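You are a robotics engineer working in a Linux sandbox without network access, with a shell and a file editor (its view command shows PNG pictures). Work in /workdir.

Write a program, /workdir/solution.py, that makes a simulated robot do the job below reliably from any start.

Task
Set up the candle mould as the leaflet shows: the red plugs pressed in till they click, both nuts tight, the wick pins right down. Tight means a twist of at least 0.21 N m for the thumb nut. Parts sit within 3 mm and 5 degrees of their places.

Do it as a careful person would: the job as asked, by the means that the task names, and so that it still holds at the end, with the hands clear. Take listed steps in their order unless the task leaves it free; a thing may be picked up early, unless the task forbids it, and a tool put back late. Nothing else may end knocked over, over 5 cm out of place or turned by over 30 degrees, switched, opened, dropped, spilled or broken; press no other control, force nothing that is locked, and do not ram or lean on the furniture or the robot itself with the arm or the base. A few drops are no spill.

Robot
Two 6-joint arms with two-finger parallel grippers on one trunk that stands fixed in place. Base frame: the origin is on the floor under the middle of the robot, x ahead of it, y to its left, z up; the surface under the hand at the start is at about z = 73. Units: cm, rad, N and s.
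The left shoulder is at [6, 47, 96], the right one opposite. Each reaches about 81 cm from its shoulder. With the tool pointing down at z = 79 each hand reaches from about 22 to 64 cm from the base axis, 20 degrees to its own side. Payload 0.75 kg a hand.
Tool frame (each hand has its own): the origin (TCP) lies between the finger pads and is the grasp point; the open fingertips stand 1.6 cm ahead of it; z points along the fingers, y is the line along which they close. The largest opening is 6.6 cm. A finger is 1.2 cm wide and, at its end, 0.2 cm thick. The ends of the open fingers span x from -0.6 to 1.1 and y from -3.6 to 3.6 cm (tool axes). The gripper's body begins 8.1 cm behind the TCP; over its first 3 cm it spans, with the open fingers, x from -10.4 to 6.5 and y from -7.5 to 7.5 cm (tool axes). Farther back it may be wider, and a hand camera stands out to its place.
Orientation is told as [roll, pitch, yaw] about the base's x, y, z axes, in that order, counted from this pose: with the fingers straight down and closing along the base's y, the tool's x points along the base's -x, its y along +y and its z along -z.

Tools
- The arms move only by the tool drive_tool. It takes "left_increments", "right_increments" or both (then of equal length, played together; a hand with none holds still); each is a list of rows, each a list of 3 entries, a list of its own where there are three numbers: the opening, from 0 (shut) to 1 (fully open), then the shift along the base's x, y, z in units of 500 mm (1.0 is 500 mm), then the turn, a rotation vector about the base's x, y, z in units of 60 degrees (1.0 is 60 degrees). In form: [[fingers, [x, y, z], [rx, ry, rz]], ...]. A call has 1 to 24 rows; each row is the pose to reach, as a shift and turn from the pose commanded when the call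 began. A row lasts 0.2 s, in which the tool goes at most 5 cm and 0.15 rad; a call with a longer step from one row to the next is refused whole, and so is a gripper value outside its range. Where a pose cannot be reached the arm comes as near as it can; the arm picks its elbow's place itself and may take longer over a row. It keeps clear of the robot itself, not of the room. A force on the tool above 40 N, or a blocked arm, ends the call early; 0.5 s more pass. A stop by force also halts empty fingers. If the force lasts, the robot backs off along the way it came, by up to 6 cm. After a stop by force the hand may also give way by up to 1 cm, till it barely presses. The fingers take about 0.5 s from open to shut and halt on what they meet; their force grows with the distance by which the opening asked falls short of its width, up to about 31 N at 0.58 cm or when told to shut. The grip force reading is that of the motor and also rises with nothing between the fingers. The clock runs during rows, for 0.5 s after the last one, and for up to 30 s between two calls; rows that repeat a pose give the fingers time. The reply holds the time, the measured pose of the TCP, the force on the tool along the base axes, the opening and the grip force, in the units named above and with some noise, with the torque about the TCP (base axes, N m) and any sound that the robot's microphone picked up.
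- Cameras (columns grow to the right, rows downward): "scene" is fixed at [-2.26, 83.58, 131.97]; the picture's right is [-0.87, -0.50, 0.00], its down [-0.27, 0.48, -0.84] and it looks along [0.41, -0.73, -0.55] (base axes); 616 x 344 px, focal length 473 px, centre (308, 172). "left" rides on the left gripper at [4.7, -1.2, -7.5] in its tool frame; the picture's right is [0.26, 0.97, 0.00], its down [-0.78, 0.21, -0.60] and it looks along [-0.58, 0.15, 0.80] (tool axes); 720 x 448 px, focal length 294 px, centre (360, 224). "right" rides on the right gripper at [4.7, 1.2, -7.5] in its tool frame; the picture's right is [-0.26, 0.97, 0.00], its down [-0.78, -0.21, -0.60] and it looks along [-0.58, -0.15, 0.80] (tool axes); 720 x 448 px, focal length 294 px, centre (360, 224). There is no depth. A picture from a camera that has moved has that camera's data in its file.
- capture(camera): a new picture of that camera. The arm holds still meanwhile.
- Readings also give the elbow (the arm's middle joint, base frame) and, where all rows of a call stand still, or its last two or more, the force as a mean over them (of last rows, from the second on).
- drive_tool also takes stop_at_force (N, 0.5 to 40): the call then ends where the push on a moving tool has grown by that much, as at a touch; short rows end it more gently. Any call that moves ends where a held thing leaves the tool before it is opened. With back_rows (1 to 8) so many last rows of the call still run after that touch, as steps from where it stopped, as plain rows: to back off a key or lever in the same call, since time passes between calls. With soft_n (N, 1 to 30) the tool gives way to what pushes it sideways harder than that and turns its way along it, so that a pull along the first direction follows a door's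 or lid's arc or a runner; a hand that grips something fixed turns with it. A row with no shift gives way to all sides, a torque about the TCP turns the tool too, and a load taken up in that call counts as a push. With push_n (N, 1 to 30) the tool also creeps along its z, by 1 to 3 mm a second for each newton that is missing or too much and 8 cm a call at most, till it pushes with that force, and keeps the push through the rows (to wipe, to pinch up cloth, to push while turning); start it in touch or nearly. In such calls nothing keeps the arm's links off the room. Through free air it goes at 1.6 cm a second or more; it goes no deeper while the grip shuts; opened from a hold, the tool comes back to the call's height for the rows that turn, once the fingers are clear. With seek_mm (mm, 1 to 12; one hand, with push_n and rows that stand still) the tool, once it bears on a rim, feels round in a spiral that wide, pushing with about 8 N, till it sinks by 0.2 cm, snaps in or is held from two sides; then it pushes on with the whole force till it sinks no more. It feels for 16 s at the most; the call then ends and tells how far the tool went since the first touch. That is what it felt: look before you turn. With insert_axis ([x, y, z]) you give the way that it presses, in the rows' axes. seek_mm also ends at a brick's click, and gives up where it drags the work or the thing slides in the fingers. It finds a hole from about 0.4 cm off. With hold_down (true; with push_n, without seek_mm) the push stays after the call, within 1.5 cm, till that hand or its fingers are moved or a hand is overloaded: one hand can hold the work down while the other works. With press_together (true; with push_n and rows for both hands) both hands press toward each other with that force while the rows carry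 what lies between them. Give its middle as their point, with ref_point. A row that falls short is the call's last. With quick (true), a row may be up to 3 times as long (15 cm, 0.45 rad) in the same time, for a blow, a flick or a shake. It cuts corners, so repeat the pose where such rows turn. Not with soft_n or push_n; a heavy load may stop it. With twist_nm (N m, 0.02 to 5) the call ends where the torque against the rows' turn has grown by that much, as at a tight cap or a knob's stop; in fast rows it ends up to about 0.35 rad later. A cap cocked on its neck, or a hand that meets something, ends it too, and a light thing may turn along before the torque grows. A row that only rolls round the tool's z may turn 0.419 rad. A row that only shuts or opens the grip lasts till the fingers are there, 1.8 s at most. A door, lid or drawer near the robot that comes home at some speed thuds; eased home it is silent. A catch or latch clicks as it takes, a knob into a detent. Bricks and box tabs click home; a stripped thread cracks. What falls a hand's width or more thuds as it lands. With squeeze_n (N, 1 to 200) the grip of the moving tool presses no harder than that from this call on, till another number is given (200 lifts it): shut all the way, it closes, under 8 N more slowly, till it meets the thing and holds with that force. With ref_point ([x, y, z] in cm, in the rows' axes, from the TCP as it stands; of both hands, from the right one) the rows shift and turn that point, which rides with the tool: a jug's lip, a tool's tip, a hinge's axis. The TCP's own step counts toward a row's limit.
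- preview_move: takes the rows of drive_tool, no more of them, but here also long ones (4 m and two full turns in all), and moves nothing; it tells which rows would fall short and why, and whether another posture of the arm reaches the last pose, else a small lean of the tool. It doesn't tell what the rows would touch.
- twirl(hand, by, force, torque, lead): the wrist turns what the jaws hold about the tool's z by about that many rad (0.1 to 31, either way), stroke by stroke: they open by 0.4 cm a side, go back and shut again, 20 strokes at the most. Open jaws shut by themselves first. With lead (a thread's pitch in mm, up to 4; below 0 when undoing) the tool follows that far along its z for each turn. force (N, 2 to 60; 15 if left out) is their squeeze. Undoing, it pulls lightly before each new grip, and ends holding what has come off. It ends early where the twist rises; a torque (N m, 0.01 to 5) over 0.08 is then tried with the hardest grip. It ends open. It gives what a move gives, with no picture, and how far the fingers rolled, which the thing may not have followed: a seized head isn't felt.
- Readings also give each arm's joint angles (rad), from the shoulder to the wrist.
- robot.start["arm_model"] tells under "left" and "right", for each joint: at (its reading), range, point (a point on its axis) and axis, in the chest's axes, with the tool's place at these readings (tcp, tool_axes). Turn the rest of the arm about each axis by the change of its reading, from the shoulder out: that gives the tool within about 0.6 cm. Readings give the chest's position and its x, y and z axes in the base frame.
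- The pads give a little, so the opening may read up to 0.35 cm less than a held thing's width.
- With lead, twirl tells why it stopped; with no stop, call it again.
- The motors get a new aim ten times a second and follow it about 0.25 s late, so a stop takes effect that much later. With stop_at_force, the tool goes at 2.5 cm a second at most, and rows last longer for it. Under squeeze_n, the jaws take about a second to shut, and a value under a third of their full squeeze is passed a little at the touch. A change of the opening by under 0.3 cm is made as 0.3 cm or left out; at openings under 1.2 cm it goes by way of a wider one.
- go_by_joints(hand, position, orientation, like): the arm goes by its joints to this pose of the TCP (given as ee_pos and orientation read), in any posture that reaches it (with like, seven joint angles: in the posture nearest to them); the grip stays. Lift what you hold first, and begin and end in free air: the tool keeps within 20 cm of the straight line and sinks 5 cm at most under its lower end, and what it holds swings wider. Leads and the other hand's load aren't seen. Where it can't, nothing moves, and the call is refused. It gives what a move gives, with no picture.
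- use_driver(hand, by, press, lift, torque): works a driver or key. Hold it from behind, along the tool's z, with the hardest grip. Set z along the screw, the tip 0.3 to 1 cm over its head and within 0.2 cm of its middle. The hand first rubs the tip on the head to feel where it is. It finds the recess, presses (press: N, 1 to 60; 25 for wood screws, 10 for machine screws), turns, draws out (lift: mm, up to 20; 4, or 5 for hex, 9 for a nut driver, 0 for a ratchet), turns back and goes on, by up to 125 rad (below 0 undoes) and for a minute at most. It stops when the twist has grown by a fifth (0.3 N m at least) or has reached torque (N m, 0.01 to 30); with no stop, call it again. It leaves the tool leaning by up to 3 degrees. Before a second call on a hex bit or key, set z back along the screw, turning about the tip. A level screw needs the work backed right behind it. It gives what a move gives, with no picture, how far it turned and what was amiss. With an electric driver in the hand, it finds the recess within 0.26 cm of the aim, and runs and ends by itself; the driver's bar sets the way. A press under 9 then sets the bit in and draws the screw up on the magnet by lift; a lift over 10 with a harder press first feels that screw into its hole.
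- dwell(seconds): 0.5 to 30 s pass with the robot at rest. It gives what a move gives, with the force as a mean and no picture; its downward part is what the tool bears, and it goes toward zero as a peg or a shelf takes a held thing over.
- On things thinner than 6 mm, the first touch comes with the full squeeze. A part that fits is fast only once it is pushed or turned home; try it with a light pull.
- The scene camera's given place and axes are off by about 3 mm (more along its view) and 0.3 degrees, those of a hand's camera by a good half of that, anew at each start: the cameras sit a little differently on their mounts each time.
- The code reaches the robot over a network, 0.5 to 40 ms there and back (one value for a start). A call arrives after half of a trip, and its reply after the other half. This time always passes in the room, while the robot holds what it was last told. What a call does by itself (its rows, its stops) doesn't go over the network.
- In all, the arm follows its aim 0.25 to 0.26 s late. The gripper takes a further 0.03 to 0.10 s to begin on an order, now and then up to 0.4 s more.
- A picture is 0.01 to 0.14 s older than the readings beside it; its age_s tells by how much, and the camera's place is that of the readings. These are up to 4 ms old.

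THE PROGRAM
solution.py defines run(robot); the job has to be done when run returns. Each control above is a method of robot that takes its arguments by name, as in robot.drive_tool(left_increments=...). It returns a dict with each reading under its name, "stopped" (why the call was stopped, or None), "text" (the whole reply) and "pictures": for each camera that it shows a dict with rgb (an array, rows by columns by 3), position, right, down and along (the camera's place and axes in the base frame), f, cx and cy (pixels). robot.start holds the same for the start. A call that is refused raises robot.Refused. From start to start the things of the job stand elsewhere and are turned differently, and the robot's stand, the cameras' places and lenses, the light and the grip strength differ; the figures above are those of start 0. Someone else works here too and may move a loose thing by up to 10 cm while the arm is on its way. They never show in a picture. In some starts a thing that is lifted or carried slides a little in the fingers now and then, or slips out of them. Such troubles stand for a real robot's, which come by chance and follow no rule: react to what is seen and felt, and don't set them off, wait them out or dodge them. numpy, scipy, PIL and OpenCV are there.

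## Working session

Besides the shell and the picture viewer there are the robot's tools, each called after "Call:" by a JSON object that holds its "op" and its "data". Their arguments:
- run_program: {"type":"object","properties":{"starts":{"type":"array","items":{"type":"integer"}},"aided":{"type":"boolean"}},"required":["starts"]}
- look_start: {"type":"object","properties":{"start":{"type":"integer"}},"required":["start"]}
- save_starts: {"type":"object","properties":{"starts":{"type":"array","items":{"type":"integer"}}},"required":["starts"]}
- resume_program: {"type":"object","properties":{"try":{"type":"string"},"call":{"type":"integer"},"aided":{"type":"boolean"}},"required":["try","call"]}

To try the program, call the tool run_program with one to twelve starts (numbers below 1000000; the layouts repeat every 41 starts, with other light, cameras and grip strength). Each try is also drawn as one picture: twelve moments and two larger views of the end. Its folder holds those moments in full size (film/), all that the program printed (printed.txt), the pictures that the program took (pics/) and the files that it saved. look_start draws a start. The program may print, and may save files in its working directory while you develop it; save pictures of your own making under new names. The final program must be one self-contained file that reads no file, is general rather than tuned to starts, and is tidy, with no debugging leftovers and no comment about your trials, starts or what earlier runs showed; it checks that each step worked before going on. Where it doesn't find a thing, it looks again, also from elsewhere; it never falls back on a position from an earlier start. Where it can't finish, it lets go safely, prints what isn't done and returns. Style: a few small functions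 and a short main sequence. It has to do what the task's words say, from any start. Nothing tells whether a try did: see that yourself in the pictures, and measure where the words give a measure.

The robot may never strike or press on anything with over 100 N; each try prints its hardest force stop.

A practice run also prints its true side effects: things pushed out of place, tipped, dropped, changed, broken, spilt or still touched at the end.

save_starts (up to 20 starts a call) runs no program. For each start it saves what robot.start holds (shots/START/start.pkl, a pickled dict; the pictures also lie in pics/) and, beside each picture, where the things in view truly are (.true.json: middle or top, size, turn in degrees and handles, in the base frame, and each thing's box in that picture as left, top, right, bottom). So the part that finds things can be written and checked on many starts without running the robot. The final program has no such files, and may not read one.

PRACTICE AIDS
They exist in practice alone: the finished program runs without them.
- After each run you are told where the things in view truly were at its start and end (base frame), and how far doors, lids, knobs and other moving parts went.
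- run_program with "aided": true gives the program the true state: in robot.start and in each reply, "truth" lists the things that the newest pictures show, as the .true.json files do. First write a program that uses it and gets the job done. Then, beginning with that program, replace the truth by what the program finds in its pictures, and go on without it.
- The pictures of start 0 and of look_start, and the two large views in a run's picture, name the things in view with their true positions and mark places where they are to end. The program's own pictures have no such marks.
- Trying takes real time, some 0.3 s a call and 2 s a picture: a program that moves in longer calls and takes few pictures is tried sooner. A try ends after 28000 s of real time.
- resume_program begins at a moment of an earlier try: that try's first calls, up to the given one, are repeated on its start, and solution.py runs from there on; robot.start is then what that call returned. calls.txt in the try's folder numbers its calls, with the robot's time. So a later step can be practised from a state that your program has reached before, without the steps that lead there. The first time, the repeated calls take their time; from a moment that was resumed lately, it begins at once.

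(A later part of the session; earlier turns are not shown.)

```bash
cd /workdir; cat src/d_bench.py
```

```text
# ---------------------------------------------------------------- the bench

@dataclass(frozen=True)
class Grip:
    """Where the fingertips go on a part, their heading on it, how far they open, and how awkward that is."""
    point: tuple
    span: float
    yaw: float = 0.0
    cost: float = 0.0

    def tool(self, tilt):
        """The tool's pose in the part's frame; the lower corner of the leaning fingertips keeps its height."""
        return pose(self.point + UP * 0.52 * abs(np.sin(tilt))) @ pointing(self.yaw, tilt) @ pose(-TIP)


@dataclass(frozen=True)
class Pinch(Grip):
    """A grip on a toppled part: from any side, the fingertips reach so far past a point of its axis."""
    depth: float = 0.0

    def tool(self, tilt):
        return pose(self.point) @ pointing(0, tilt) @ pose(UP * self.depth - TIP)


def pinches(z, span, depths):
    """Pinches at this height of a round part, the surest first."""
    return [Pinch((0, 0, z), span, 0, 0.6 * rank, depth) for rank, depth in enumerate(depths)]


def across(shifts, span, z=0.25):
    """Grips across a long part, so far off its middle."""
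    return [Grip((0, -shift, z), span, np.pi / 2, 0.015 * shift ** 2) for shift in shifts]


@dataclass(eq=False)
class Kind:
    """A kind of part: how it looks, how it is held, and where it goes. Heights are of its foot."""
    name: str
    shape: Shape
    level: float            # the height of its clearest edges
    tint: object            # a test of its colour, and
    patch: tuple            # the point of it that is tested
    width: float            # between the fingers
    squeeze: float          # how hard they hold it
    grips: list
    tight_grips: list       # for where it is hard to get at
    spots: tuple            # its places along the mould
    mouth: float            # where it first meets its place
    seat: float             # where it ends
    push: float             # the force that seats it
    care: float             # how near it has to be aimed
    lean: float = 45        # how far, in degrees, the fingers may lean on it
    long: bool = False
    falls: tuple = ()       # the angles, in degrees, by which it can topple, and
    pinches: tuple = ()     # how it is held then

    def __post_init__(self):
        self.skin = skin(self.shape.solids, 0.7)

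    def fallen(self, angle):
        """Its pose on the table when it has toppled by this angle, with the point of its pinches over the origin."""
        T = about(1, angle * DEG) @ inv(pose(self.pinches[0].point))
        return pose(-UP * apply(T, self.skin)[:, 2].min()) @ T


PLUGS = Kind("plug", PLUG, level=1.43, tint=lambda r, g, b: g < 0.62 * r, patch=(0, 0.9, 2.1),
             width=2.9, squeeze=14, grips=[Grip((0, 0, 1.68), 3.6)], tight_grips=[Grip((0, 0, 1.68), 3.5)],
             spots=HOLES, mouth=2.0, seat=1.2, push=22, care=0.1,
             falls=(90, 123, 180), pinches=pinches(1.12, 4.8, [0.5]))
TUBES = Kind("tube", TUBE, level=8.5, tint=lambda r, g, b: r < 0.7, patch=(0, 0, 8.5),
             width=3.5, squeeze=30, grips=[Grip((0, 0, 6.2), 4.4)], tight_grips=[Grip((0, 0, 7.2), 4.2)],
             spots=HOLES, mouth=3.6, seat=2.63, push=5, care=0.11, lean=75,
             falls=(90,), pinches=pinches(6.2, 4.4, [0.8, 0.35]))
PANS = Kind("pan", PAN, level=1.4, tint=lambda r, g, b: b > 0.65 * r, patch=(0, 0, 0.33),
            width=5.2, squeeze=30, grips=across((0, 2.5, 5), 6.2) + [Grip((0, y, 0.55), 4.6, 0, 1.0) for y in (-11.9, 11.9)],
            tight_grips=across((-11, -8, -5, 0, 5, 8, 11), 5.9, 0.5),
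            spots=(0,), mouth=POST_TOP, seat=11.13, push=3, care=0.09, long=True)
BARS = Kind("bar", BAR, level=1.2, tint=lambda r, g, b: g < 0.7, patch=(0, 0, 1.2),
            width=2.0, squeeze=30, grips=across((0, 2.5, 5, 8, 11), 3.0),
            tight_grips=across((-12, -9.5, 9.5, 12), 3.0),
            spots=(0,), mouth=POST_TOP, seat=12.53, push=3, care=0.085, long=True)
NUTS = Kind("nut", NUT, level=1.5, tint=lambda r, g, b: g > 0.62 * r, patch=(0, 0.9, 1.5),
            width=2.9, squeeze=20, grips=[Grip((0, 0, 0.3), 4.0)], tight_grips=[Grip((x, 0, 0.65), 3.6) for x in (-0.35, 0.35)],
            spots=POSTS, mouth=POST_TOP, seat=14.43, push=4, care=0.09,
            falls=(90, 180), pinches=pinches(1.0, 4.0, [0.35, -0.08]))
PINS = Kind("pin", PIN, level=13.3, tint=lambda r, g, b: g > 1.15 * r, patch=(0, 0, 12.7),
            width=1.4, squeeze=30, grips=[Grip((0, 0, 11.5), 2.4)], tight_grips=[Grip((0, 0, 11.8), 2.1)],
            spots=HOLES, mouth=13.73, seat=2.6, push=5, care=0.07, lean=75,
            falls=(87.4,), pinches=pinches(12.05, 2.4, [0.22]))
KINDS = PLUGS, TUBES, PANS, BARS, NUTS, PINS


@dataclass(eq=False)
class Part:
    kind: Kind
    pose: np.ndarray
    home: bool = False          # seated in its place
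    waiting: bool = False       # set down on its way there


def on_mould(T):
    return upright(T) and T[2, 3] > 0.9


def resting(kind, T, shift):
    """The doubt about the pose T of a part that rests at a known height."""
    if upright(T):
        return spread([shift, shift, 0.05], [0.7 * DEG if kind is PINS else 0.1 * DEG] * 2, shift / 8 if kind.long else 0.01)
    doubt = spread([shift, shift, 0.05], [0.1 * DEG] * 2, shift / 5)
    return carried(doubt, inv(T) @ pose(apply(T, kind.pinches[0].point)))


def looks_like(kind, T, views, solids):
    """Whether the views show the colour of this kind of part at T.

    A lying tube has none: it mirrors the room. A plug that shows its dark hole isn't upside down."""
    points = apply(T, [kind.patch, (0, 0, 0.65)])
    colours = [v.sample(v.project(points)[None])[0] for v in views if v.shows(points[:1], solids)[0]]
    if not colours or kind is TUBES and not upright(T):
        return upright(T) or kind is TUBES
    patch, hole = np.median(colours, 0)
    return kind.tint(*patch) and not (kind is PLUGS and T[2, 2] < -0.9 and hole[0] < 0.8 * patch[0])


SEATED = 0.3                # how far off its height a part may be seen
AREA = np.array([-32.0, -58.0]), (62, 106)
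TABLE = faces(box((-80, 80), (-120, 120), (-5, 0)))[None]
UNEXPLORED = np.array([faces(box((-80, 80), (-120, 120), (0, 15.5))),
                       faces(np.vstack([box((10, 50), (-120, 120), (0,)), box((23, 50), (-120, 120), (28,))]))])
GAZE = np.array([-0.25, 0.0, 0.97])
# Where the left camera looks first: x, y on the table, and the hand's heading and tilt in degrees.
SURVEY = np.array([(0, 2, -40, 15), (0, 4, -75, 25), (0, 10, -100, 0), (7, 6, -55, 5), (-2, 0, -15, 20), (-15, 2, -15, -10),
                   (-15, 24, -15, -10), (-2, 26, -95, -5), (-2, 24, -15, 5), (12, 24, -15, 15), (-6, 38, -15, 0)])


def mirror(arm):
    return 1, arm.sign, arm.sign, 1


class Bench:
    """The two arms and all that they know of the things on the table."""

    def __init__(self, robot):
        self.robot = robot
        self.arms = [Arm(robot, "left"), Arm(robot, "right")]
        self.fixtures = UNEXPLORED
        self.parts = []
        self.due = None             # the kind whose turn it is
        self.failed = []            # holds that have failed since the last good carry

    def other(self, arm):
        return self.arms[arm is self.arms[0]]

    def solids(self, *skip):
        loose = [p.kind.shape.placed(p.pose) for p in self.parts if p not in skip and not any(p is a.held for a in self.arms)]
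        return np.vstack([self.fixtures, *loose])

    def obstacles(self, arm, *skip):
        return np.vstack([TABLE, self.solids(*skip), self.other(arm).solids() - (0, 0, 0, 2.5)])

    def travel(self, arm, goal):
        path = None if goal is None else arm.route(goal, self.obstacles(arm), 4 if arm.held else 13)
        if path is None:
            raise Trouble(f"the {arm.side} arm has no clear way")
        arm.trim[:] = 0
        arm.follow(path)

    def park(self, arm):
        if abs(arm.q - arm.rest).max() > 0.05:
            self.travel(arm, arm.rest)

    def viewpoints(self, arm, target, yaw, tilt, distance):
        """Free joint angles from which the camera sees a point, the nearest to the wished ones first."""
        solids = self.obstacles(arm)
        changes = [(y, t, d) for y in (0, -15, 15, -30, 30) for t in (0, -10, 10, 20, 30, 40) for d in (0, -4, 4, 9, 15)]
        for y, t, d in sorted(changes, key=lambda c: norm(np.divide(c, (15, 10, 5)))):
            T = pointing(yaw + y * DEG, tilt + t * DEG)
            T[:3, 3] = target - apply(T, arm.lens[:3, 3] + (distance + d) * GAZE)
            q = arm.geometry.joints(T, 1)
            if q is not None and arm.gaps(q, solids).min() > 1.8:
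                yield q

    def look(self, arm):
        """A new view, its camera set right by the base where that shows."""
        view, geometry = arm.look(), arm.geometry
        slopes = geometry.sensitivity(arm.q)
        others = [self.other(arm).solids()] + [p.kind.shape.placed(p.pose) for p in self.parts]
        found = fit([view], BASE, np.eye(4), 2 * (slopes @ geometry.doubt @ slopes.T + geometry.JITTER), others)
        if found.match > 0.6 and found.count > 25:
            view.camera = inv(found.pose) @ view.camera
            geometry.learn(arm.q, view.camera @ inv(arm.lens), found)
        view.found = found  #D
        return view

    def tour(self, arm, stops):
        """Views of these stops, as far as the arm gets there."""
        views = []
        for x, y, yaw, tilt in stops:
            q = next(self.viewpoints(arm, np.array([x, y, 0]), yaw * DEG, tilt * DEG, 35), None)
            if q is not None and arm.route(q, self.obstacles(arm), 13):
                self.travel(arm, q)
                arm.opening = FULL_WIDTH
                if arm.width < FULL_WIDTH - 0.5:
                    arm.open(FULL_WIDTH)
                views.append(self.look(arm))
        return views

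    def find_base(self, arm):
        """Looks for the base and makes it the origin of this arm's work frame."""
        for x, y, tilt in ((31, 8, 27), (27, 10, 12), (36, 12, 33), (31, 18, 22), (30, 2, 22)):
            tool = pose((x, y * arm.sign, TABLE_HEIGHT + 27)) @ pointing(-0.26 * arm.sign, tilt * DEG)
            arm.follow([joints_for(inv(arm.mount) @ tool)])
            arm.align_lens()
            view = arm.look()
            corner = arm.geometry.shoulder[:2, 3] - arm.mount[:2, 3] + (22, -35)
            wide = spread([1.5, 1.5, 2], [3 * DEG] * 3)
            fits = [fit([view], BASE, T, wide) for T in candidates([view], BASE, headings(-18, 19, 3), 2, (corner, (50, 70)), 12, 2.5)]
            best = max(fits, key=lambda f: f.match * f.count / (f.count + 30))
            fits += [fit([view], BASE, best.pose @ pose((0, y, 0)), wide / 4) for y in (-5, 0, 5)]
            best = max(fits, key=lambda f: f.match * f.count / (f.count + 30))
            print(arm.side, "base", offset(best.pose).round(2), round(best.match, 2), best.count)  #D
            if best.match > 0.83 and best.count > 100:
                view.camera = inv(best.pose) @ view.camera
                for each in self.arms:
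                    if not each.geometry.sightings:
                        each.geometry.shoulder = inv(flat(*best.pose[:2, 3], 0, heading(best.pose))) @ each.geometry.shoulder
                arm.geometry.learn(arm.q, view.camera @ inv(arm.lens), best)
                return view
        raise Trouble("the mould's base was not found")

    def survey(self):
        """Calibrates both arms and returns their views of the whole table."""
        for arm in self.arms:
            arm.restart()
            arm.follow([arm.rest])
        views = []
        for arm in self.arms:
            taken = [self.find_base(arm)] + self.tour(arm, SURVEY * mirror(arm))
            self.park(arm)
            for view in taken:
                view.camera = arm.geometry.tool(view.joints) @ arm.lens
            views += taken
        return views

    def find_fixtures(self, views):
        """Finds the leaflet and the pins' block; the space behind the mould stays barred if the leaflet isn't found."""
        wide = spread([1.5, 2.5, 0.1], [0.2 * DEG, 0.5 * DEG, 2 * DEG])
        leaflet = max((fit(views[::2], LEAFLET, flat(12, y), wide) for y in range(-16, 17, 4)), key=lambda f: f.match)
        blocks = [fit(views, BLOCK, T, resting(BARS, T, 0.3), [BASE.faces])
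                  for T in candidates(views, BLOCK, headings(0, 180, 5), BLOCK_TOP, AREA, 6)]
        block = max(blocks, key=lambda f: f.match)
        print("leaflet", offset(leaflet.pose).round(2), round(leaflet.match, 2), "block", offset(block.pose).round(2), round(block.match, 2))  #D
        robot = np.mean([arm.geometry.root() @ inv(arm.mount) for arm in self.arms], 0)
        self.fixtures = np.vstack([BASE.faces, STAND @ inv(robot), BLOCK.placed(block.pose),
                                   LEAFLET.placed(leaflet.pose) if leaflet.match > 0.7 else UNEXPLORED[1:]])

    def guesses(self, kind, views, toppled):
        """Poses on the table at which the views may show a part of this kind."""
        attitudes = headings(0, 180, 2) if kind.long else [pose(UP * 0.5 * (kind is PINS))]
        poses = candidates(views, kind.shape, attitudes, kind.level, AREA, 30 if kind is PINS else 12)
        for T in map(kind.fallen, kind.falls * toppled):
            level = apply(T, kind.pinches[0].point)[2]
            poses += candidates(views, kind.shape, headings(0, 360, 4 if T[2, 2] > -0.9 else 360, T), level, AREA, 30, 1.5)
        return poses

    def detect(self, kind, views, guesses, sure):
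        """Takes in the missing parts of this kind that the views show at these poses, the surest first."""
        solids = [self.solids()]
        found = [fit(views, kind.shape, T, resting(kind, T, 0.2 if upright(T) else 0.5), solids)
                 for T in guesses if looks_like(kind, T, views, solids)]
        for f in sorted(found, key=lambda f: -f.match * f.count / (f.count + 20)):
            apart = all(norm((p.pose - f.pose)[:2] @ np.r_[kind.skin.mean(0), 1]) > kind.width for p in self.parts if p.kind is kind)
            free = kind is PINS or distances(apply(f.pose, kind.skin), self.fixtures).min() > -0.8
            clear = f.match > sure + 0.08 * (not upright(f.pose)) and f.count > 70
            if clear and apart and free and self.missing(kind) and looks_like(kind, f.pose, views, solids):
                self.parts.append(Part(kind, f.pose))
                print("  found", kind.name, f.pose[:3, 3].round(2), f.pose[:3, 2].round(2), round(f.match, 2), f.count)  #D

    def judge(self, views, part, T):
        """The fit of a part that should sit as at T, and how far above or below that it is at most."""
        kind, side = part.kind, 0.06 if part.kind.long and on_mould(T) else 0.15
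        near, far = (fit(views, kind.shape, T, spread([side, side, z], [tilt * DEG] * 2, side / 13), [self.solids(part)])
                     for z, tilt in ((0.15, 0.7), (0.6, 2.5)))
        found = far if far.match > near.match + 0.07 else near
        error = abs(apply(found.pose, kind.skin) - apply(T, kind.skin))[:, 2].max()
        print("    check", kind.name, (offset(inv(T) @ found.pose)[:3] * 10).round(1), (offset(inv(T) @ found.pose)[3:] / DEG).round(1), round(near.match, 2), round(far.match, 2), found.count, "error", round(error, 2), end="")  #D
        self.robot.tell(self, None, T, part.kind) if getattr(self.robot, "truth", None) else print()  #D
        return found, error

    def detect_on_mould(self, kind, views):
        """Parts of this kind that aren't known yet and are in or on their places."""
        parts = []
        for y in kind.spots:
            T = flat(0, y, kind.seat)
            if all(norm((p.pose - T)[:3, 3]) > 3 for p in self.parts if p.kind is kind):
                found, error = self.judge(views, Part(kind, T), T)
                if found.match > 0.68 and found.count > 15 and looks_like(kind, found.pose, views, [self.solids()]):
                    home = error < SEATED and (kind is not PLUGS or self.clicks() > self.count(PLUGS, home=True))
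                    parts.append(Part(kind, T if home else found.pose, home, True))
                    print("  found on mould", kind.name, y, home)  #D
        return parts

    def clicks(self):
        """How many plugs have snapped in and not popped out again."""
        return sum(arm.heard.count("snap") - arm.heard.count("pop") for arm in self.arms)

    def explore(self):
        views = self.survey()
        self.find_fixtures(views)
        for kind in KINDS:
            self.detect(kind, views, self.guesses(kind, views, False), 0.55)
        places = [p.pose[:2, 3] for p in self.parts]
        self.work_area = np.min(places, 0), np.max(places, 0)

    def count(self, kind, home=False):
        return sum(p.kind is kind and p.home >= home for p in self.parts)

    def missing(self, kind):
        return len(kind.spots) - self.count(kind)

    def review(self, views, lost, sure):
        """Forgets the loose parts that are gone from their places, and takes in those that are missing."""
        for part in [p for p in self.parts if not on_mould(p.pose)]:
            found = fit(views, part.kind.shape, part.pose, resting(part.kind, part.pose, 0.1), [self.solids(part)])
            if found.count > 60 and found.match < 0.35:
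                print("  gone", part.kind.name, part.pose[:2, 3].round(1), round(found.match, 2), found.count)  #D
                self.parts.remove(part)
        for kind in filter(self.missing, KINDS):
            last_seen = [lost.pose] * (kind is lost.kind and abs(apply(lost.pose, kind.skin)[:, 2].min()) < 0.4)
            self.detect(kind, views, self.guesses(kind, views, True) + last_seen, sure)
            if kind is self.due:
                self.parts += self.detect_on_mould(kind, views)[:self.missing(kind)]
        return not any(map(self.missing, KINDS))

    def search(self, lost):
        """Looks for missing parts from several sides, first around the one that was lost and then all over the table."""
        views, near = [], lost.pose[:3, 3]
        for arm in sorted(self.arms, key=lambda a: norm(a.geometry.root()[:2, 3] - near[:2])):
            outward = bearing(arm.geometry.root(), near)
            self.park(self.other(arm))
            views += self.tour(arm, [(*near[:2], outward / DEG + turn, 0) for turn in (-50, 0, 50)])
            if self.review(views, lost, 0.68):
                return
        for arm in self.arms:
            self.park(self.other(arm))
            views += self.tour(arm, SURVEY * mirror(arm))
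        self.review(views, lost, 0.58)
```

```bash
cd /workdir; cat src/e_plan.py
```

```text
# ---------------------------------------------------------------- planning

HOVER = 1.9                 # how high a part is held over its place
EASY, HARD = 1.4, 2.6       # costs of a carry
RIGHTS_ITSELF = 30          # a plug or a nut that is let go at this lean, in degrees, falls upright
TILTS = (-30, -15, 0, 10, 20, 28, 35, 42, 50, 58, 66)


@dataclass(frozen=True)
class Hold:
    """A way to hold a part: the arm, the grip and the lean of the fingers."""
    arm: Arm
    grip: Grip
    tilt: float

    def tool(self):
        return self.grip.tool(self.tilt)


def rise(kind, T):
    """How far a part at T has to rise to come free."""
    return max(0, (kind.mouth if on_mould(T) else BLOCK_TOP * (kind is PINS and upright(T))) - T[2, 3])


def guises(kind, T, outward, turns):
    """The poses that a part at T has as well by its symmetry, each with what it costs to grip it so."""
    if kind.long:
        return [(0, flat(*T[:3, 3], heading(T) + half)) for half in (0, np.pi)]
    if abs(T[2, 2]) > 0.9:
        flip = about(1, np.pi * (T[2, 2] < 0))
        return [(abs(t) / 100, flat(*T[:3, 3], outward + t * DEG) @ flip) for t in sorted(turns, key=abs)]
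    T = T @ about(2, np.arctan2(T[2, 1], T[2, 0]))
    ends = [T, T @ pose(UP * TUBE_LENGTH) @ about(1, np.pi)] if kind is TUBES else [T]
    return [(abs(t) / 25, end @ about(2, half + t * DEG)) for t in (0, -15, 15, -30, 30) for half in (0, np.pi) for end in ends]


def stance(hold, kind, T, solids, poses):
    """The cost and the best of its poses for a hold to grip a part at T, let it go and lift it."""
    arm, best, grip = hold.arm, (np.inf, None), hold.tool()
    for cost, turned in poses:
        tool = turned @ grip
        lean = np.arccos(np.clip(-tool[2, 2], -1, 1))
        cost += hold.grip.cost + 0.4 * lean ** 2 + 0.3 * (tool[2, 0] > 0.02)
        if cost >= best[0] or lean > 76 * DEG:
            continue
        way = [tool, tool @ BACK] + [pose(UP * z) @ tool for z in np.linspace(1, rise(kind, T) + HOVER, 3)]
        joints = list(takewhile(lambda q: q is not None, (arm.geometry.joints(P, 1 if on_mould(T) else 0.45) for P in way)))
        if len(joints) < len(way) or arm.gaps(joints[0], solids, hold.grip.span, False).min() < 0.12:
            continue
        gap = min(arm.gaps(q, solids, hold.grip.span, False).min() for q in joints[1:])
        _, _, elbow, _, wrist, _ = np.min(joints, 0)
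        cost += 2 * max(0, 1.2 - gap) + 2 * max(0, 0.85 - elbow) + max(0, 0.6 - wrist)
        if gap > 0.2 and cost < best[0]:
            best = cost, turned
    return best


@dataclass
class Carry:
    """A part, the way it is held, and its poses where it is taken and where it is left."""
    cost: float
    part: Part
    hold: Hold
    start: np.ndarray
    end: np.ndarray


def cheapest(part, starts, ends):
    """The best carry between two tables of stances, or None."""
    carries = [Carry(starts[h][0] + ends[h][0], part, h, starts[h][1], ends[h][1]) for h in starts if h in ends]
    return min(carries, key=lambda c: c.cost, default=None)


def lowest_cost(table):
    return min((cost for cost, _ in table.values()), default=np.inf)


class Planner(Bench):
    """Chooses the next carry: to a part's place, on the way there, or out of the way."""

    def holds(self, kind, grips, tilts):
        return [Hold(arm, grip, t * DEG) for arm in self.arms for grip in grips for t in tilts if t <= kind.lean]

    def pinches(self, kind):
        return [Hold(arm, grip, t * DEG) for arm in self.arms for grip in kind.pinches for t in range(-175, 181, 5)]

    def stances(self, kind, T, *skip, extra=(), holds=None, turns=range(-120, 121, 12)):
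        """The holds that work for a part at T, each with its cost and the part's pose for it."""
        if holds is None:
            holds = self.holds(kind, kind.grips, TILTS) if upright(T) else self.pinches(kind)
        solids = np.vstack([TABLE, self.solids(*skip), *extra])
        poses = {arm: guises(kind, T, bearing(arm.geometry.root(), T[:3, 3]), turns) for arm in self.arms}
        table = {hold: stance(hold, kind, T, solids, poses[hold.arm]) for hold in holds if hold not in self.failed}
        return {hold: entry for hold, entry in table.items() if entry[1] is not None}

    def starts(self, part, *skip):
        """The stances in which a part can be picked up; if it is hard to get at, the best few of a closer search."""
        table = self.stances(part.kind, part.pose, part, *skip)
        if table or not upright(part.pose):
            return table
        holds = self.holds(part.kind, part.kind.tight_grips, range(-30, 76, 5))
        table = self.stances(part.kind, part.pose, part, *skip, holds=holds, turns=range(-180, 180, 3))
        return dict(sorted(table.items(), key=lambda item: item[1][0])[:8])

    def loose(self, *kinds):
        parts = [p for p in self.parts if p.kind in kinds and not p.home]
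        return sorted(parts, key=lambda p: distances(p.pose[None, :3, 3], BASE.faces[:1])[0])

    def open_spots(self, kind):
        """The places still to be filled, beginning at the end away from the parts."""
        filled = [p.pose[1, 3] for p in self.parts if p.kind is kind and p.home]
        side = np.sign(sum(p.pose[1, 3] for p in self.parts if p.kind is kind and not on_mould(p.pose)))
        return sorted((y for y in kind.spots if all(abs(y - f) > 1 for f in filled)), key=lambda y: y * side)

    def middle(self):
        """The point of the table that both arms reach best."""
        return np.mean([arm.geometry.root()[:2, 3] for arm in self.arms], 0) + (29, 0)

    def places(self, part, near, attitudes):
        """Free places on the table for a part in these attitudes, the nearest to a point first."""
        solids, (low, high), margin = self.solids(part), self.work_area, 10 * part.kind.long
        points = [(x, y) for x in np.arange(low[0], 7, 2) for y in np.arange(low[1] + margin, high[1] - margin, 2)
                  if abs(y) > 21 + margin or x < -10]
        tried = [part.pose[:2, 3]]
        for point in sorted(np.array(points), key=lambda point: norm(point - near)):
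            if len(tried) < 16 and all(norm(point - other) > 4.5 for other in tried):
                free = [T for T in flat(*point) @ np.array(attitudes) for skin in [apply(T, part.kind.skin)]
                        if skin[:, 0].min() > low[0] - 3 and distances(skin, solids).min() > 2]
                tried += [point] * bool(free)
                yield from free

    def stations(self, part, near):
        """Where a part can wait upright, the nearest to a point first: a pin only in an empty tube."""
        if part.kind in (PLUGS, NUTS) and not upright(part.pose):
            return self.places(part, near, [np.eye(4), *headings(0, 360, 45, part.kind.fallen(RIGHTS_ITSELF))])
        if part.kind is not PINS:
            return self.places(part, near, [np.eye(4)])
        taken = [p.pose[1, 3] for p in self.parts if p.kind is PINS and on_mould(p.pose)]
        return [flat(0, y, PINS.seat) for y in sorted(HOLES, key=lambda y: abs(y - near[1])) if all(abs(y - t) > 1 for t in taken)]

    def shelve(self, part, stations, next_cost):
        """A carry that takes a part to one of these stations; next_cost tells what the step after that would cost."""
        starts, best, lowest = self.starts(part), None, np.inf
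        for T in stations if starts else ():
            carry = cheapest(part, starts, self.stances(part.kind, T, part, holds=starts))
            cost = carry.cost + next_cost(T) if carry else np.inf
            if cost < lowest:
                best, lowest = carry, cost
            if lowest < lowest_cost(starts) + 2 * EASY:
                break
        return best

    def relay(self, part):
        """A carry that lays a toppled part down so that the next one can stand it up."""
        kind, ends = part.kind, {}
        for T in islice(self.stations(part, self.middle()), 4):
            ends |= self.stances(kind, T, part, holds=self.pinches(kind))
        lying = self.places(part, self.middle(), headings(0, 360, 30, kind.fallen(kind.falls[0])))
        return self.shelve(part, lying, lambda T: lowest_cost(self.stances(kind, T, part, holds=ends)))

    def make_room(self, kind, T, works):
        """A carry that takes away a loose part in the way at T; works tells whether doing without some is enough."""
        def gap(part):
            return distances(T[None, :3, 3], part.kind.shape.placed(part.pose)).min()

        blockers = sorted((p for p in self.loose(*KINDS[:-1]) if 0 < gap(p) + (p.pose is not T) < 15), key=gap)
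        if not blockers or not works(*blockers):
            return None
        for part in blockers[::-1]:
            if works(*(p for p in blockers if p is not part)):
                blockers.remove(part)
        for part in blockers:
            away = (part.pose - T)[:2, 3]
            stations = self.stations(part, T[:2, 3] + 25 * away / norm(away))
            carry = self.shelve(part, stations, lambda U: self.later(part, U) + 9 * (norm((U - T)[:2, 3]) < 18))
            if carry:
                return carry
        return None

    def free(self, part, near, next_cost):
        """A carry that stands a part at a station, or one that prepares for that."""
        return (self.shelve(part, self.stations(part, near), next_cost)
                or (None if upright(part.pose) else self.relay(part))
                or self.make_room(part.kind, part.pose, lambda *skip: self.starts(part, *skip)))

    def toward(self, kind, y):
        """The next carry toward filling this place, or None."""
        seat, loose = flat(0, y, kind.seat), self.loose(kind)
        misplaced = [p for p in loose if norm((p.pose - seat)[:2, 3]) < 1]
        toppled = [p for p in loose if not upright(p.pose)]
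        ends = self.stances(kind, seat, *misplaced)

        def direct(part, T):
            return cheapest(part, self.stances(kind, T, part, holds=ends), ends)

        def onward(part, T, limit):
            carry = direct(part, T)
            return carry.cost if carry and carry.cost < limit else np.inf

        if toppled:
            carry = self.free(toppled[0], (self.middle()[0], y), lambda T: min(onward(toppled[0], T, np.inf), HARD))
        elif not ends:
            carry = self.make_room(kind, seat, lambda *skip: self.stances(kind, seat, *misplaced, *skip))
        else:
            carries = []
            for part in misplaced or loose:
                carries.append(direct(part, part.pose))
                if carries[-1] and carries[-1].cost < (np.inf if part.waiting else EASY):
                    return carries[-1]
            carry = min(filter(None, carries), key=lambda c: c.cost, default=None)
            limit = carry.cost - 0.5 if carry else np.inf
            if limit > HARD - 0.5:
                detours = (self.free(p, self.middle(), lambda T: onward(p, T, limit)) for p in misplaced or loose)
                carry = next(filter(None, detours), carry)
        return carry

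    def later(self, part, T):
        """What it would cost to take a part from T when its turn has come."""
        earlier = KINDS[:KINDS.index(part.kind) + (not part.kind.long)]
        mould = [k.shape.placed(flat(0, y, k.seat)) for k in earlier for y in k.spots]
        return lowest_cost(self.stances(part.kind, T, part, *self.loose(*earlier), extra=mould))

    def rescue(self, part):
        """A carry that takes a part away from where the growing mould would shut it in, or None."""
        cost = self.later(part, part.pose)
        if part.waiting or cost < EASY or cost < lowest_cost(self.stances(part.kind, part.pose, part)) + 0.8 < np.inf:
            return None
        return self.free(part, (-14, part.pose[1, 3]), lambda T: self.later(part, T))

    def poke(self, part, *points):
        """The arm and the attitude with which shut fingertips best get to these points at a part, or None."""
        solids, best, best_score = np.vstack([TABLE, self.solids(part)]), None, 0
        for arm, tilt, turn in product(self.arms, range(10, 51, 10), range(-60, 61, 20)):
            hold = Hold(arm, Grip((0, 0, 0), 0, bearing(arm.geometry.root(), points[0]) + turn * DEG), tilt * DEG)
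            joints = [arm.geometry.joints(pose(p) @ hold.tool() @ back, 1) for p in points for back in (np.eye(4), BACK)]
            if all(q is not None for q in joints):
                score = min(min(arm.gaps(q, solids, 0).min() for q in joints), 1) - tilt / 400 - abs(turn) / 1000
                if score > best_score:
                    best, best_score = hold, score
        return best
```

```bash
cd /workdir; cat src/f_job.py
```

```text
# ---------------------------------------------------------------- handling

SHOULDER = 13.3             # the height at which the posts widen below their threads
PLUG_PINCHED = 2.78         # fingers that stand wider apart have caught a plug's flange
SPIRAL = [(0, 0), (0, 0), (0.12, 0), (-0.12, 0), (0, 0.12), (0, -0.12), (0.17, 0.17), (-0.17, -0.17), (0.17, -0.17), (-0.17, 0.17)]


class Lost(Trouble):
    """A part is not where it was thought to be."""


class Hands(Planner):
    """Picks parts up, puts them in or down, and looks at what came of it."""

    def approach(self, hold, T):
        """Brings the fingers, set for a hold, to just short of a part at T."""
        self.park(self.other(hold.arm))
        hold.arm.opening = hold.grip.span
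        self.travel(hold.arm, hold.arm.geometry.joints(T @ hold.tool() @ BACK))

    def locate(self, arm, part, T):
        """The exact pose of a part that should be at T; a long one may have been slid along itself."""
        kind, views, solids = part.kind, [self.look(arm)], [self.solids(part)]
        found = self.judge(views, part, T)[0] if on_mould(T) else fit(views, kind.shape, T, resting(kind, T, 0.2), solids)
        print("    located", offset(inv(T) @ found.pose)[:3].round(2), round(found.match, 2), found.count, end=" ")  #D
        print("others", [(p.kind.name, round(float(norm((p.pose - T)[:2, 3]))), round(float(f.match), 2), f.count) for p in self.parts if p is not part and not on_mould(p.pose) for f in [fit(views, p.kind.shape, p.pose, resting(p.kind, p.pose, 0.1), [self.solids(p)])] if f.count > 15 and f.match < 0.55])  #D
        rivals = [fit(views, kind.shape, found.pose @ pose((0, y, 0)), spread([0.1, 0.8, 0.05], [0.1 * DEG] * 3), solids)
                  for y in np.arange(-10, 11, 2) if y and kind.long and not on_mould(T)]
        if rivals: print("    rivals", [(round(float(f.match), 2), f.count) for f in rivals])  #D
        if found.match < 0.45 or any(f.match * f.count > 1.12 * found.match * found.count and f.match > found.match for f in rivals):
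            raise Lost(f"a {kind.name} is not where it was")
        return found.pose

    def lift(self, arm):
        arm.glide(pose(UP * (rise(arm.held.kind, arm.tool() @ arm.grip) + HOVER)) @ arm.tool())

    def pick(self, carry):
        part, hold, arm, kind = carry.part, carry.hold, carry.hold.arm, carry.part.kind
        print("  pick", kind.name, carry.start[:3, 3].round(1), arm.side, "tilt", round(hold.tilt / DEG), hold.grip.point[1], "hd", round(heading(carry.start) / DEG), "to", carry.end[:3, 3].round(1), "hd", round(heading(carry.end) / DEG), "cost", round(carry.cost, 1), "t", arm.reply["time_s"], "call", self.robot.n)  #D
        self.approach(hold, carry.start)
        part.pose = self.locate(arm, part, carry.start)
        arm.settle(part.pose @ hold.tool(), [TIP], 0.15)
        arm.close(kind.squeeze)
        print("    width", arm.width, arm.reply[arm.side + "_finger_force"], "off", (apply(inv(arm.tool()) @ part.pose, hold.grip.point) - TIP).round(2))  #D
        if not arm.grips(hold) or arm.width > (PLUG_PINCHED if kind is PLUGS and upright(part.pose) else hold.grip.span - 0.45):
            raise Trouble(f"the fingers got no good hold of a {kind.name}")
        arm.held, arm.hold, arm.grip = part, hold, inv(arm.tool()) @ part.pose
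        arm.grip[1, 3] -= apply(arm.grip, hold.grip.point)[1]
        self.lift(arm)

    def bring(self, arm, T):
        self.travel(arm, arm.geometry.joints(T @ inv(arm.grip)))

    def let_go(self, arm, hold):
        if arm.held:
            arm.held.pose = arm.tool() @ arm.grip
        arm.held, arm.opening = None, hold.grip.span
        with suppress(Stopped):
            arm.press(TIP, 0)
        if arm.width < hold.grip.span - 0.4:
            arm.open(hold.grip.span)
        with suppress(Stopped):
            arm.back_off()

    def regard(self, arm, helped=()):
        """Measures how the held part sits in the fingers, where it may have slid."""
        kind = arm.held.kind
        if not arm.grips(arm.hold):
            raise Lost(f"a {kind.name} has slipped out of the fingers")
        views = [self.look(arm), *helped]
        tool = views[0].camera @ inv(arm.lens)
        give = max(0, 1 - (arm.width + 0.1) / kind.width) * (kind is PLUGS)
        squash = np.diag([1 + give / 6, 1 - give, 1, 1])
        fits = []
        for slide in (0.12, 0.7):
            doubt = carried(spread([slide, 0.04, slide], np.array([1, 12 * slide, 1]) * DEG), inv(arm.grip) @ pose(TIP))
            fits.append(fit(views, kind.shape, tool @ arm.grip @ squash, doubt, [self.solids()]))
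        found = fits[int(fits[1].match > max(fits[0].match + 0.1, 0.62))]
        u, _, vt = np.linalg.svd((found.pose @ inv(squash))[:3, :3])
        found.pose[:3, :3] = u @ vt
        change = offset(inv(tool @ arm.grip) @ found.pose)  #D
        print("    in hand", (change[:3] * 10).round(1), (change[3:] / DEG).round(1), [round(float(f.match), 2) for f in fits], found.count, "base", [(round(float(v.found.match), 2), v.found.count) for v in views], ((tool - arm.tool())[:3, 3] * 10).round(1), "SLID" * bool(norm(change[:3]) > 0.4))  #D
        if found.match > 0.45:
            arm.grip = inv(tool) @ found.pose
        if getattr(self.robot, "truth", None): self.robot.tell(self, arm, tool @ arm.grip)  #D

    def view_of(self, arm, target):
        """A slanting view of a point; none if this arm's camera can't get there."""
        q = next(self.viewpoints(arm, target, bearing(arm.geometry.root(), target), 45 * DEG, 24), None)
        if q is None:
            return []
        self.travel(arm, q)
        return [self.look(arm)]

    def report(self, arm, tag, T):  #D
        P = arm.tool() @ arm.grip  #D
        print("     ", tag, (P[:3, 3] - T[:3, 3] * (1, 1, 0)).round(2), (swing(inv(T) @ P) / DEG).round(1), arm.reply.get(arm.side + "_mean force", arm.reply[arm.side + "_contact_force"]), arm.width, self.clicks())  #D

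    def feet(self, arm):
        """The points of the held part that have to meet its place, in the tool's frame."""
        return apply(arm.grip, [(0, y, 0) for y in POSTS] if arm.held.kind.long else [(0, 0, 0)])

    def height(self, arm):
        return apply(arm.tool(), self.feet(arm))[:, 2].max()

    def over(self, arm, T, z, x=0, y=0, yaw=0):
        """The tool's pose that holds the part over its place T with its foot at height z, and so far aside."""
        return pose((x, y, z - T[2, 3])) @ T @ about(2, yaw) @ inv(arm.grip)

    def enter(self, arm, T):
        """Feels for the way into the place at T, by trying around it."""
        kind = arm.held.kind
        mouth = T[2, 3] + rise(kind, T)
        self.bring(arm, self.over(arm, T, mouth + HOVER) @ arm.grip)
        for x, y in SPIRAL:
            self.regard(arm, self.view_of(self.other(arm), T[:3, 3] * (1, 1, 0) + UP * mouth) if kind is PINS else ())
            arm.settle(self.over(arm, T, mouth + 0.3, x, y), self.feet(arm), kind.care)
            arm.glide(self.over(arm, T, mouth - (1.1 if kind.long else 0.8), x, y), pace=0.35)
            if kind.long:
                self.regard(arm)
            self.report(arm, "probe", T)  #D
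            if self.height(arm) < mouth - (0.5 if kind.long else 0.3):
                return
            arm.glide(self.over(arm, T, mouth + 1))
        raise Trouble(f"a {kind.name} does not go into its place")

    def press_home(self, arm, T):
        """Presses a short part down till it clicks or goes no further."""
        kind, clicks = arm.held.kind, self.count(PLUGS, home=True)
        arm.glide(self.over(arm, T, T[2, 3]), pace=0.8)
        self.report(arm, "down", T)  #D
        for extra in (0, 4, 8, 12):
            arm.press(arm.grip[:3, 3], kind.push + extra)
            self.report(arm, kind.push + extra, T)  #D
            if self.clicks() > clicks if kind is PLUGS else self.height(arm) < T[2, 3] + 0.15:
                return
        if kind is PLUGS:
            raise Trouble("a plug does not click")

    def slide_home(self, arm, T):
        """Lowers a long part along the posts, with a wobble if it catches on their shoulders."""
        for wobble in (0.15, 0.22, 0.3, None):
            arm.glide(self.over(arm, T, T[2, 3]), pace=0.8)
            self.report(arm, "down", T)  #D
            arm.press(arm.grip[:3, 3], arm.held.kind.push)
            self.regard(arm)
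            self.report(arm, "pressed", T)  #D
            if wobble is None or self.height(arm) < T[2, 3] + 0.4:
                return
            arm.glide(self.over(arm, T, SHOULDER + 0.4))
            arm.glide(*(self.over(arm, T, SHOULDER - 0.5 * t, *wobble * np.sin(np.array([3, 4, 5]) * 2 * np.pi * t) / (1, 1, 16))
                        for t in np.linspace(0, 1, 41)), pace=0.25)

    def set_down(self, arm, T):
        self.bring(arm, pose(UP * HOVER) @ T)
        self.regard(arm)
        arm.settle(pose(UP * 0.2) @ T @ inv(arm.grip), [TIP], 0.2)
        arm.glide(pose(-UP * 0.2) @ T @ inv(arm.grip), pace=0.4)

    def put(self, arm, T):
        kind = arm.held.kind
        if rise(kind, T):
            self.enter(arm, T)
            (self.slide_home if kind.long else self.press_home)(arm, T)
        else:
            self.set_down(arm, T)
        self.let_go(arm, arm.hold)

    def check(self, arm, part, T):
        """Whether a part sits as at T, by a second view if need be; its pose becomes T if so, else the one seen."""
        views = [self.look(arm)]
        found, error = self.judge(views, part, T)
        if found.match < 0.6 or error > SEATED:
            found, error = self.judge(views + self.view_of(arm, apply(T, part.kind.patch)), part, T)
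        if found.match < 0.45:
            raise Lost(f"a {part.kind.name} is not where it was left")
        part.pose = T if error <= SEATED else found.pose
        return error <= SEATED

    def tamp(self, part, T):
        """Presses with shut fingers on a long part that has stuck on its way down to T, near its higher end."""
        point = max(apply(part.pose, [(0, y, part.kind.patch[2]) for y in (-5, 5)]), key=lambda p: p[2])
        hold = self.poke(part, point, point + UP * (T - part.pose)[2, 3])
        print("  tamp", point, hold and (hold.arm.side, hold.tilt))  #D
        if hold is None:
            return
        self.approach(hold, pose(point))
        hold.arm.settle(pose(point + UP * 0.3) @ hold.tool(), [TIP], 0.2)
        hold.arm.glide(flat(*point[:2], T[2, 3] + part.kind.patch[2]) @ hold.tool(), pace=0.3)
        hold.arm.press(TIP, 6)
        self.let_go(hold.arm, hold)
        self.check(hold.arm, part, T)

    def shove(self, part):
        """Pushes a long part that lies too close to the base along itself, till one of its ends stands free."""
        for way in sorted((1, -1), key=lambda way: -way * part.pose[1, 3]):
            T = part.pose @ flat(0, 0, 0, np.pi * (way * part.pose[1, 1] < 0))
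            length = 19 - way * apply(T, (0, 13.5, 0))[1]
            points = apply(T, [(0, y, 0.3) for y in (-15.3, length - 14.2)])
            hold = self.poke(part, *points)
            print("  shove", way, length, points, hold and (hold.arm.side, hold.tilt, hold.grip.yaw))  #D
            if hold and length > 1 and distances(apply(T @ pose((0, length + 1, 0)), part.kind.skin), self.solids(part))[1:].min() > 0:
                self.approach(hold, pose(points[0]))
                hold.arm.settle(pose(points[0]) @ hold.tool(), [TIP], 0.2)
                hold.arm.glide(pose(points[1]) @ hold.tool(), pace=0.4)
                hold.arm.glide(pose(points[1] - T[:3, 1]) @ hold.tool())
                self.let_go(hold.arm, hold)
                self.find_anew(part)
                return True
        return False

    def find_anew(self, part):
        self.parts = [p for p in self.parts if p is not part]
        self.search(part)

    def put_back(self, carry):
        """Returns the held part to where it came from; on the table it is left to right itself."""
        arm, kind, T = carry.hold.arm, carry.part.kind, carry.start
        if not rise(kind, T):
            T = T @ carry.hold.tool() @ arm.grip
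            T = pose(-UP * apply(T, kind.skin)[:, 2].min()) @ T
        self.lift(arm)
        self.put(arm, T)

    def recover(self, carry):
        """Frees the hand after a failed carry, and finds out where the part is."""
        arm, part = carry.hold.arm, carry.part
        if arm.held and arm.grips(carry.hold):
            with suppress(Lost, Stopped):
                self.put_back(carry)
        if arm.held and arm.grips(carry.hold):
            raise Trouble(f"a {part.kind.name} cannot be put back")
        if arm.held or norm((arm.tool() - part.pose @ carry.hold.tool())[:3, 3]) < 3:
            self.let_go(arm, carry.hold)
        self.find_anew(part)

    def move(self, carry):
        """Tries a carry, and notes where the part is after it."""
        arm, part = carry.hold.arm, carry.part
        try:
            self.pick(carry)
            self.put(arm, carry.end)
            part.waiting = True
            if not (upright(carry.start) or on_mould(carry.end)):
                self.find_anew(part)
            elif not self.check(arm, part, carry.end) and part.kind.long and on_mould(carry.end):
                self.tamp(part, carry.end)
            self.failed = []
        except Trouble as trouble:
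            print(f"Trying again, since {trouble}.")
            self.failed.append(carry.hold)
            self.recover(carry)


# ---------------------------------------------------------------- the nuts

NUT_DOWN = 13.73            # the height of a tight nut's foot
FLAT = 45 * DEG             # from one flat of a nut to the next
NOTCHES = 6                 # steps of a stroke in that angle
DROP = 0.125 / 8            # how far the nut sinks in that angle
TRAVEL = 48                 # flats that it runs before it meets the bar
ACROSS_CORNERS = 2.8        # fingers that stand wider apart are not on the flats
TWIST = 0.29                # N m, beyond the arm's own friction


class Nut:
    """A nut on its post, and the strokes with which one hand turns it."""

    def __init__(self, job, part):
        self.job, self.part = job, part
        self.centre = flat(0, part.pose[1, 3], NUT_DOWN)
        solids = np.vstack([TABLE, job.solids(part)])
        holds = job.holds(NUTS, [Grip((0, 0, 0.5), 5.2)], (10, 20, 28, 35, 42))
        entries = job.stances(NUTS, self.centre, part, holds=holds, turns=range(-24, 25, 12))
        arcs = {hold: self.arc(hold, solids) for hold in entries}
        if all(len(arc) < 2 * NOTCHES for arc in arcs.values()):
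            raise Trouble("no hand can turn a nut")
        self.hold = max(arcs, key=lambda hold: (len(arcs[hold]) - NOTCHES) * (1 - 0.5 * hold.tilt))
        self.arm, self.entry, self.path = self.hold.arm, entries[self.hold][1], arcs[self.hold]
        self.phase = 0          # the step of the path at which the fingers face two flats
        self.flats = 0.0        # how far the nut has been turned
        self.idle = []          # the arm's readings of the twist while the nut ran free
        self.twists = [0, 0]    # and what it read beyond those since
        self.tight = False
        print("  screw", self.arm.side, round(self.hold.tilt / DEG), len(self.path) * 7.5, {(h.arm.side[0], round(h.tilt / DEG)): len(p) * 7.5 for h, p in arcs.items() if p})  #D

    def arc(self, hold, solids):
        """The joint angles of the longest clockwise stroke that a hold can give the nut."""
        arm, halves = hold.arm, []
        for way in (1, -1):
            yaws = bearing(arm.geometry.root(), self.centre[:3, 3]) + way * np.arange(0.5, 19) * FLAT / NOTCHES
            path = (arm.geometry.joints(self.centre @ about(2, yaw) @ hold.tool(), 1) for yaw in yaws)
            halves.append(list(takewhile(lambda q: q is not None and arm.gaps(q, solids, hold.grip.span).min() > 0.3, path)))
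        return halves[0][::-1] + halves[1]

    def step(self):
        return int(np.argmin(norm(self.path - self.arm.q, axis=1)))

    def swing_to(self, step):
        here = self.step()
        self.arm.follow(self.path[here:step + 1] if here < step else self.path[step:here + 1][::-1], 3.85)

    def take_hold(self, flats, squeeze):
        """Shuts the fingers on the nut; returns the steps for a stroke of up to so many flats."""
        starts = range(self.phase % NOTCHES, len(self.path), NOTCHES)
        flats = min(flats, len(starts) - 1)
        first = starts[(len(starts) - 1 - flats) // 2]
        self.swing_to(first)
        self.arm.close(squeeze)
        if abs(self.arm.width - ACROSS_CORNERS) > 0.4:
            self.arm.open(self.hold.grip.span)
            raise Trouble("the fingers get no hold on a nut")
        return first, first + flats * NOTCHES

    def twist(self):
        """The torque with which the nut resists, as the arm reads it."""
        reply, side = self.arm.reply, self.arm.side
        lever = (self.arm.tool() - self.centre)[:3, 3] / 100
        return (reply[side + "_ft_torque"] + np.cross(lever, reply[side + "_contact_force"]))[2]

    def spin(self, first, last):
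        self.arm.follow(self.path[first:last + 1], 3.85)
        self.idle.append(self.twist())
        return last

    def wind(self, first, last):
        """Turns a notch at a time, till the nut resists enough or begins to force the fingers apart."""
        narrowest = self.arm.width
        for step in range(first + 1, last + 1):
            self.arm.follow([self.path[step]])
            print("        wind", step, round(self.twist() - np.median(self.idle), 2), self.arm.width, self.arm.reply[self.arm.side + "_ft_torque"][2])  #D
            self.twists.append(self.twist() - np.median(self.idle))
            narrowest = min(narrowest, self.arm.width)
            self.tight = np.mean(self.twists[-3:]) > TWIST - 0.05 * (self.arm.width > narrowest + 0.1)
            if self.tight:
                break
        return step

    def turn_to(self, flats, stroke, squeeze):
        """Comes to the nut, turns it on to so many flats in all or till it is tight, and leaves it."""
        self.job.approach(self.hold, self.entry)
        self.arm.settle(self.entry @ self.hold.tool(), [TIP], 0.2)
        while not self.tight and self.flats < flats - 0.5:
            first, last = self.take_hold(round(flats - self.flats), squeeze)
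            try:
                last = stroke(first, last)
            except Stopped:
                last = max(first + 1, self.step())
            self.flats += (last - first) / NOTCHES
            self.phase = last + (self.arm.width > ACROSS_CORNERS)
            self.job.robot.nut(self.job, self.arm, self.part, self.hold, "%s %.2f %d-%d idle %.2f" % ("TIGHT" if self.tight else "turned", self.flats, first, self.phase, self.twist()), self.flats > 43)  #D
            self.arm.open(self.hold.grip.span)
        self.swing_to(int(np.argmin(norm(self.path - self.arm.geometry.joints(self.entry @ self.hold.tool()), axis=1))))
        self.arm.back_off()

    def run_down(self, flats):
        """Spins the nut down to so many flats, and makes sure by eye that it has sunk as far."""
        for _ in range(3):
            self.turn_to(flats, self.spin, 15)
            self.part.pose = expected = pose(UP * DROP * (TRAVEL - flats)) @ self.centre
            with suppress(Lost):
                self.job.check(self.arm, self.part, expected)
            behind = (self.part.pose - expected)[2, 3]
            if behind < SEATED:
                return
            self.flats -= behind / DROP - 6
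        raise Trouble("a nut does not run down its post")


# ---------------------------------------------------------------- the job

class Job(Hands):
    def fill(self, kind, y):
        """Gets a part of this kind into its place at y."""
        for _ in range(14):
            for part in self.loose(kind):
                part.home = np.allclose(part.pose[:3, 2:], [(0, 0), (0, y), (1, kind.seat)])
            if y not in self.open_spots(kind):
                return
            carry = self.toward(kind, y)
            if carry:
                self.move(carry)
            else:
                self.retreat(kind)
        raise Trouble(f"a {kind.name} could not be put in its place")

    def retreat(self, kind):
        """Does what may open a way where no carry was found."""
        if self.failed:
            self.failed = []
        elif self.missing(kind):
            self.search(Part(kind, np.eye(4)))
        elif not (kind.long and self.shove(self.loose(kind)[0])):
            raise Trouble(f"there is no way to bring a {kind.name} to its place")

    def rescue_all(self):
        """Moves out the parts that the growing mould would shut in."""
        for _ in range(6):
            carry = next(filter(None, map(self.rescue, self.loose(TUBES, PANS, BARS, NUTS))), None)
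            if carry is None:
                return
            self.move(carry)

    def step(self, kind):
        self.due = kind
        if kind in (PLUGS, TUBES):
            self.rescue_all()
        for y in self.open_spots(kind):
            self.fill(kind, y)

    def tighten(self):
        """Runs both nuts down, then tightens them by turns, so that the pan stays level on the tubes."""
        nuts = [Nut(self, part) for part in self.parts if part.kind is NUTS]
        for nut in nuts:
            nut.run_down(TRAVEL - 2)
        self.robot.checkpoint(self, "down", nuts)  #D
        for more in range(24):
            nut = nuts[more % 2 - 1]
            if not nut.tight:
                nut.turn_to(TRAVEL + more, nut.wind, 200)
        if not all(nut.tight for nut in nuts):
            raise Trouble("the nuts do not come tight")

    def inspect(self):
        """Looks the finished mould over from both sides."""
        views = []
        for arm in self.arms:
            self.park(self.other(arm))
            views += self.view_of(arm, np.array([0, 5 * arm.sign, 11]))
        for part in self.parts:
            found, error = self.judge(views, part, part.pose)
            if found.match > 0.75 and found.count > 40 and error > 1.5 * SEATED:
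                raise Trouble(f"a {part.kind.name} does not sit right")
        if self.clicks() < len(HOLES):
            raise Trouble("a plug has come loose")

    def withdraw(self):
        """Lays down what a hand still holds, and takes both hands away."""
        for arm in self.arms:
            with suppress(Trouble):
                self.park(arm)
            if arm.held:
                with suppress(Trouble):
                    arm.glide(pose(-UP * apply(arm.tool() @ arm.grip, arm.held.kind.skin)[:, 2].min()) @ arm.tool(), stop_at_force=10)
                with suppress(Trouble):
                    self.let_go(arm, arm.hold)
                    self.park(arm)


def run(robot):
    job = Job(robot)
    try:
        job.explore()
        robot.checkpoint(job, "explored", None)  #D
        for kind in (PLUGS, TUBES, PANS, BARS, NUTS):
            job.step(kind)
            robot.checkpoint(job, kind.name, None)  #D
        job.tighten()
        robot.checkpoint(job, "tight", None)  #D
        job.step(PINS)
        robot.checkpoint(job, "pin", None)  #D
        job.inspect()
        print("The candle mould is set up.")
    except (Trouble, robot.Refused) as trouble:
        robot.checkpoint(job, "trouble", None)  #D
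        left = [kind.name + "s" * (len(kind.spots) > 1) for kind in KINDS if job.open_spots(kind)]
        print(f"Not done: {trouble}. Still to be put in place: {', '.join(left) or 'nothing'}.")
    job.withdraw()
```

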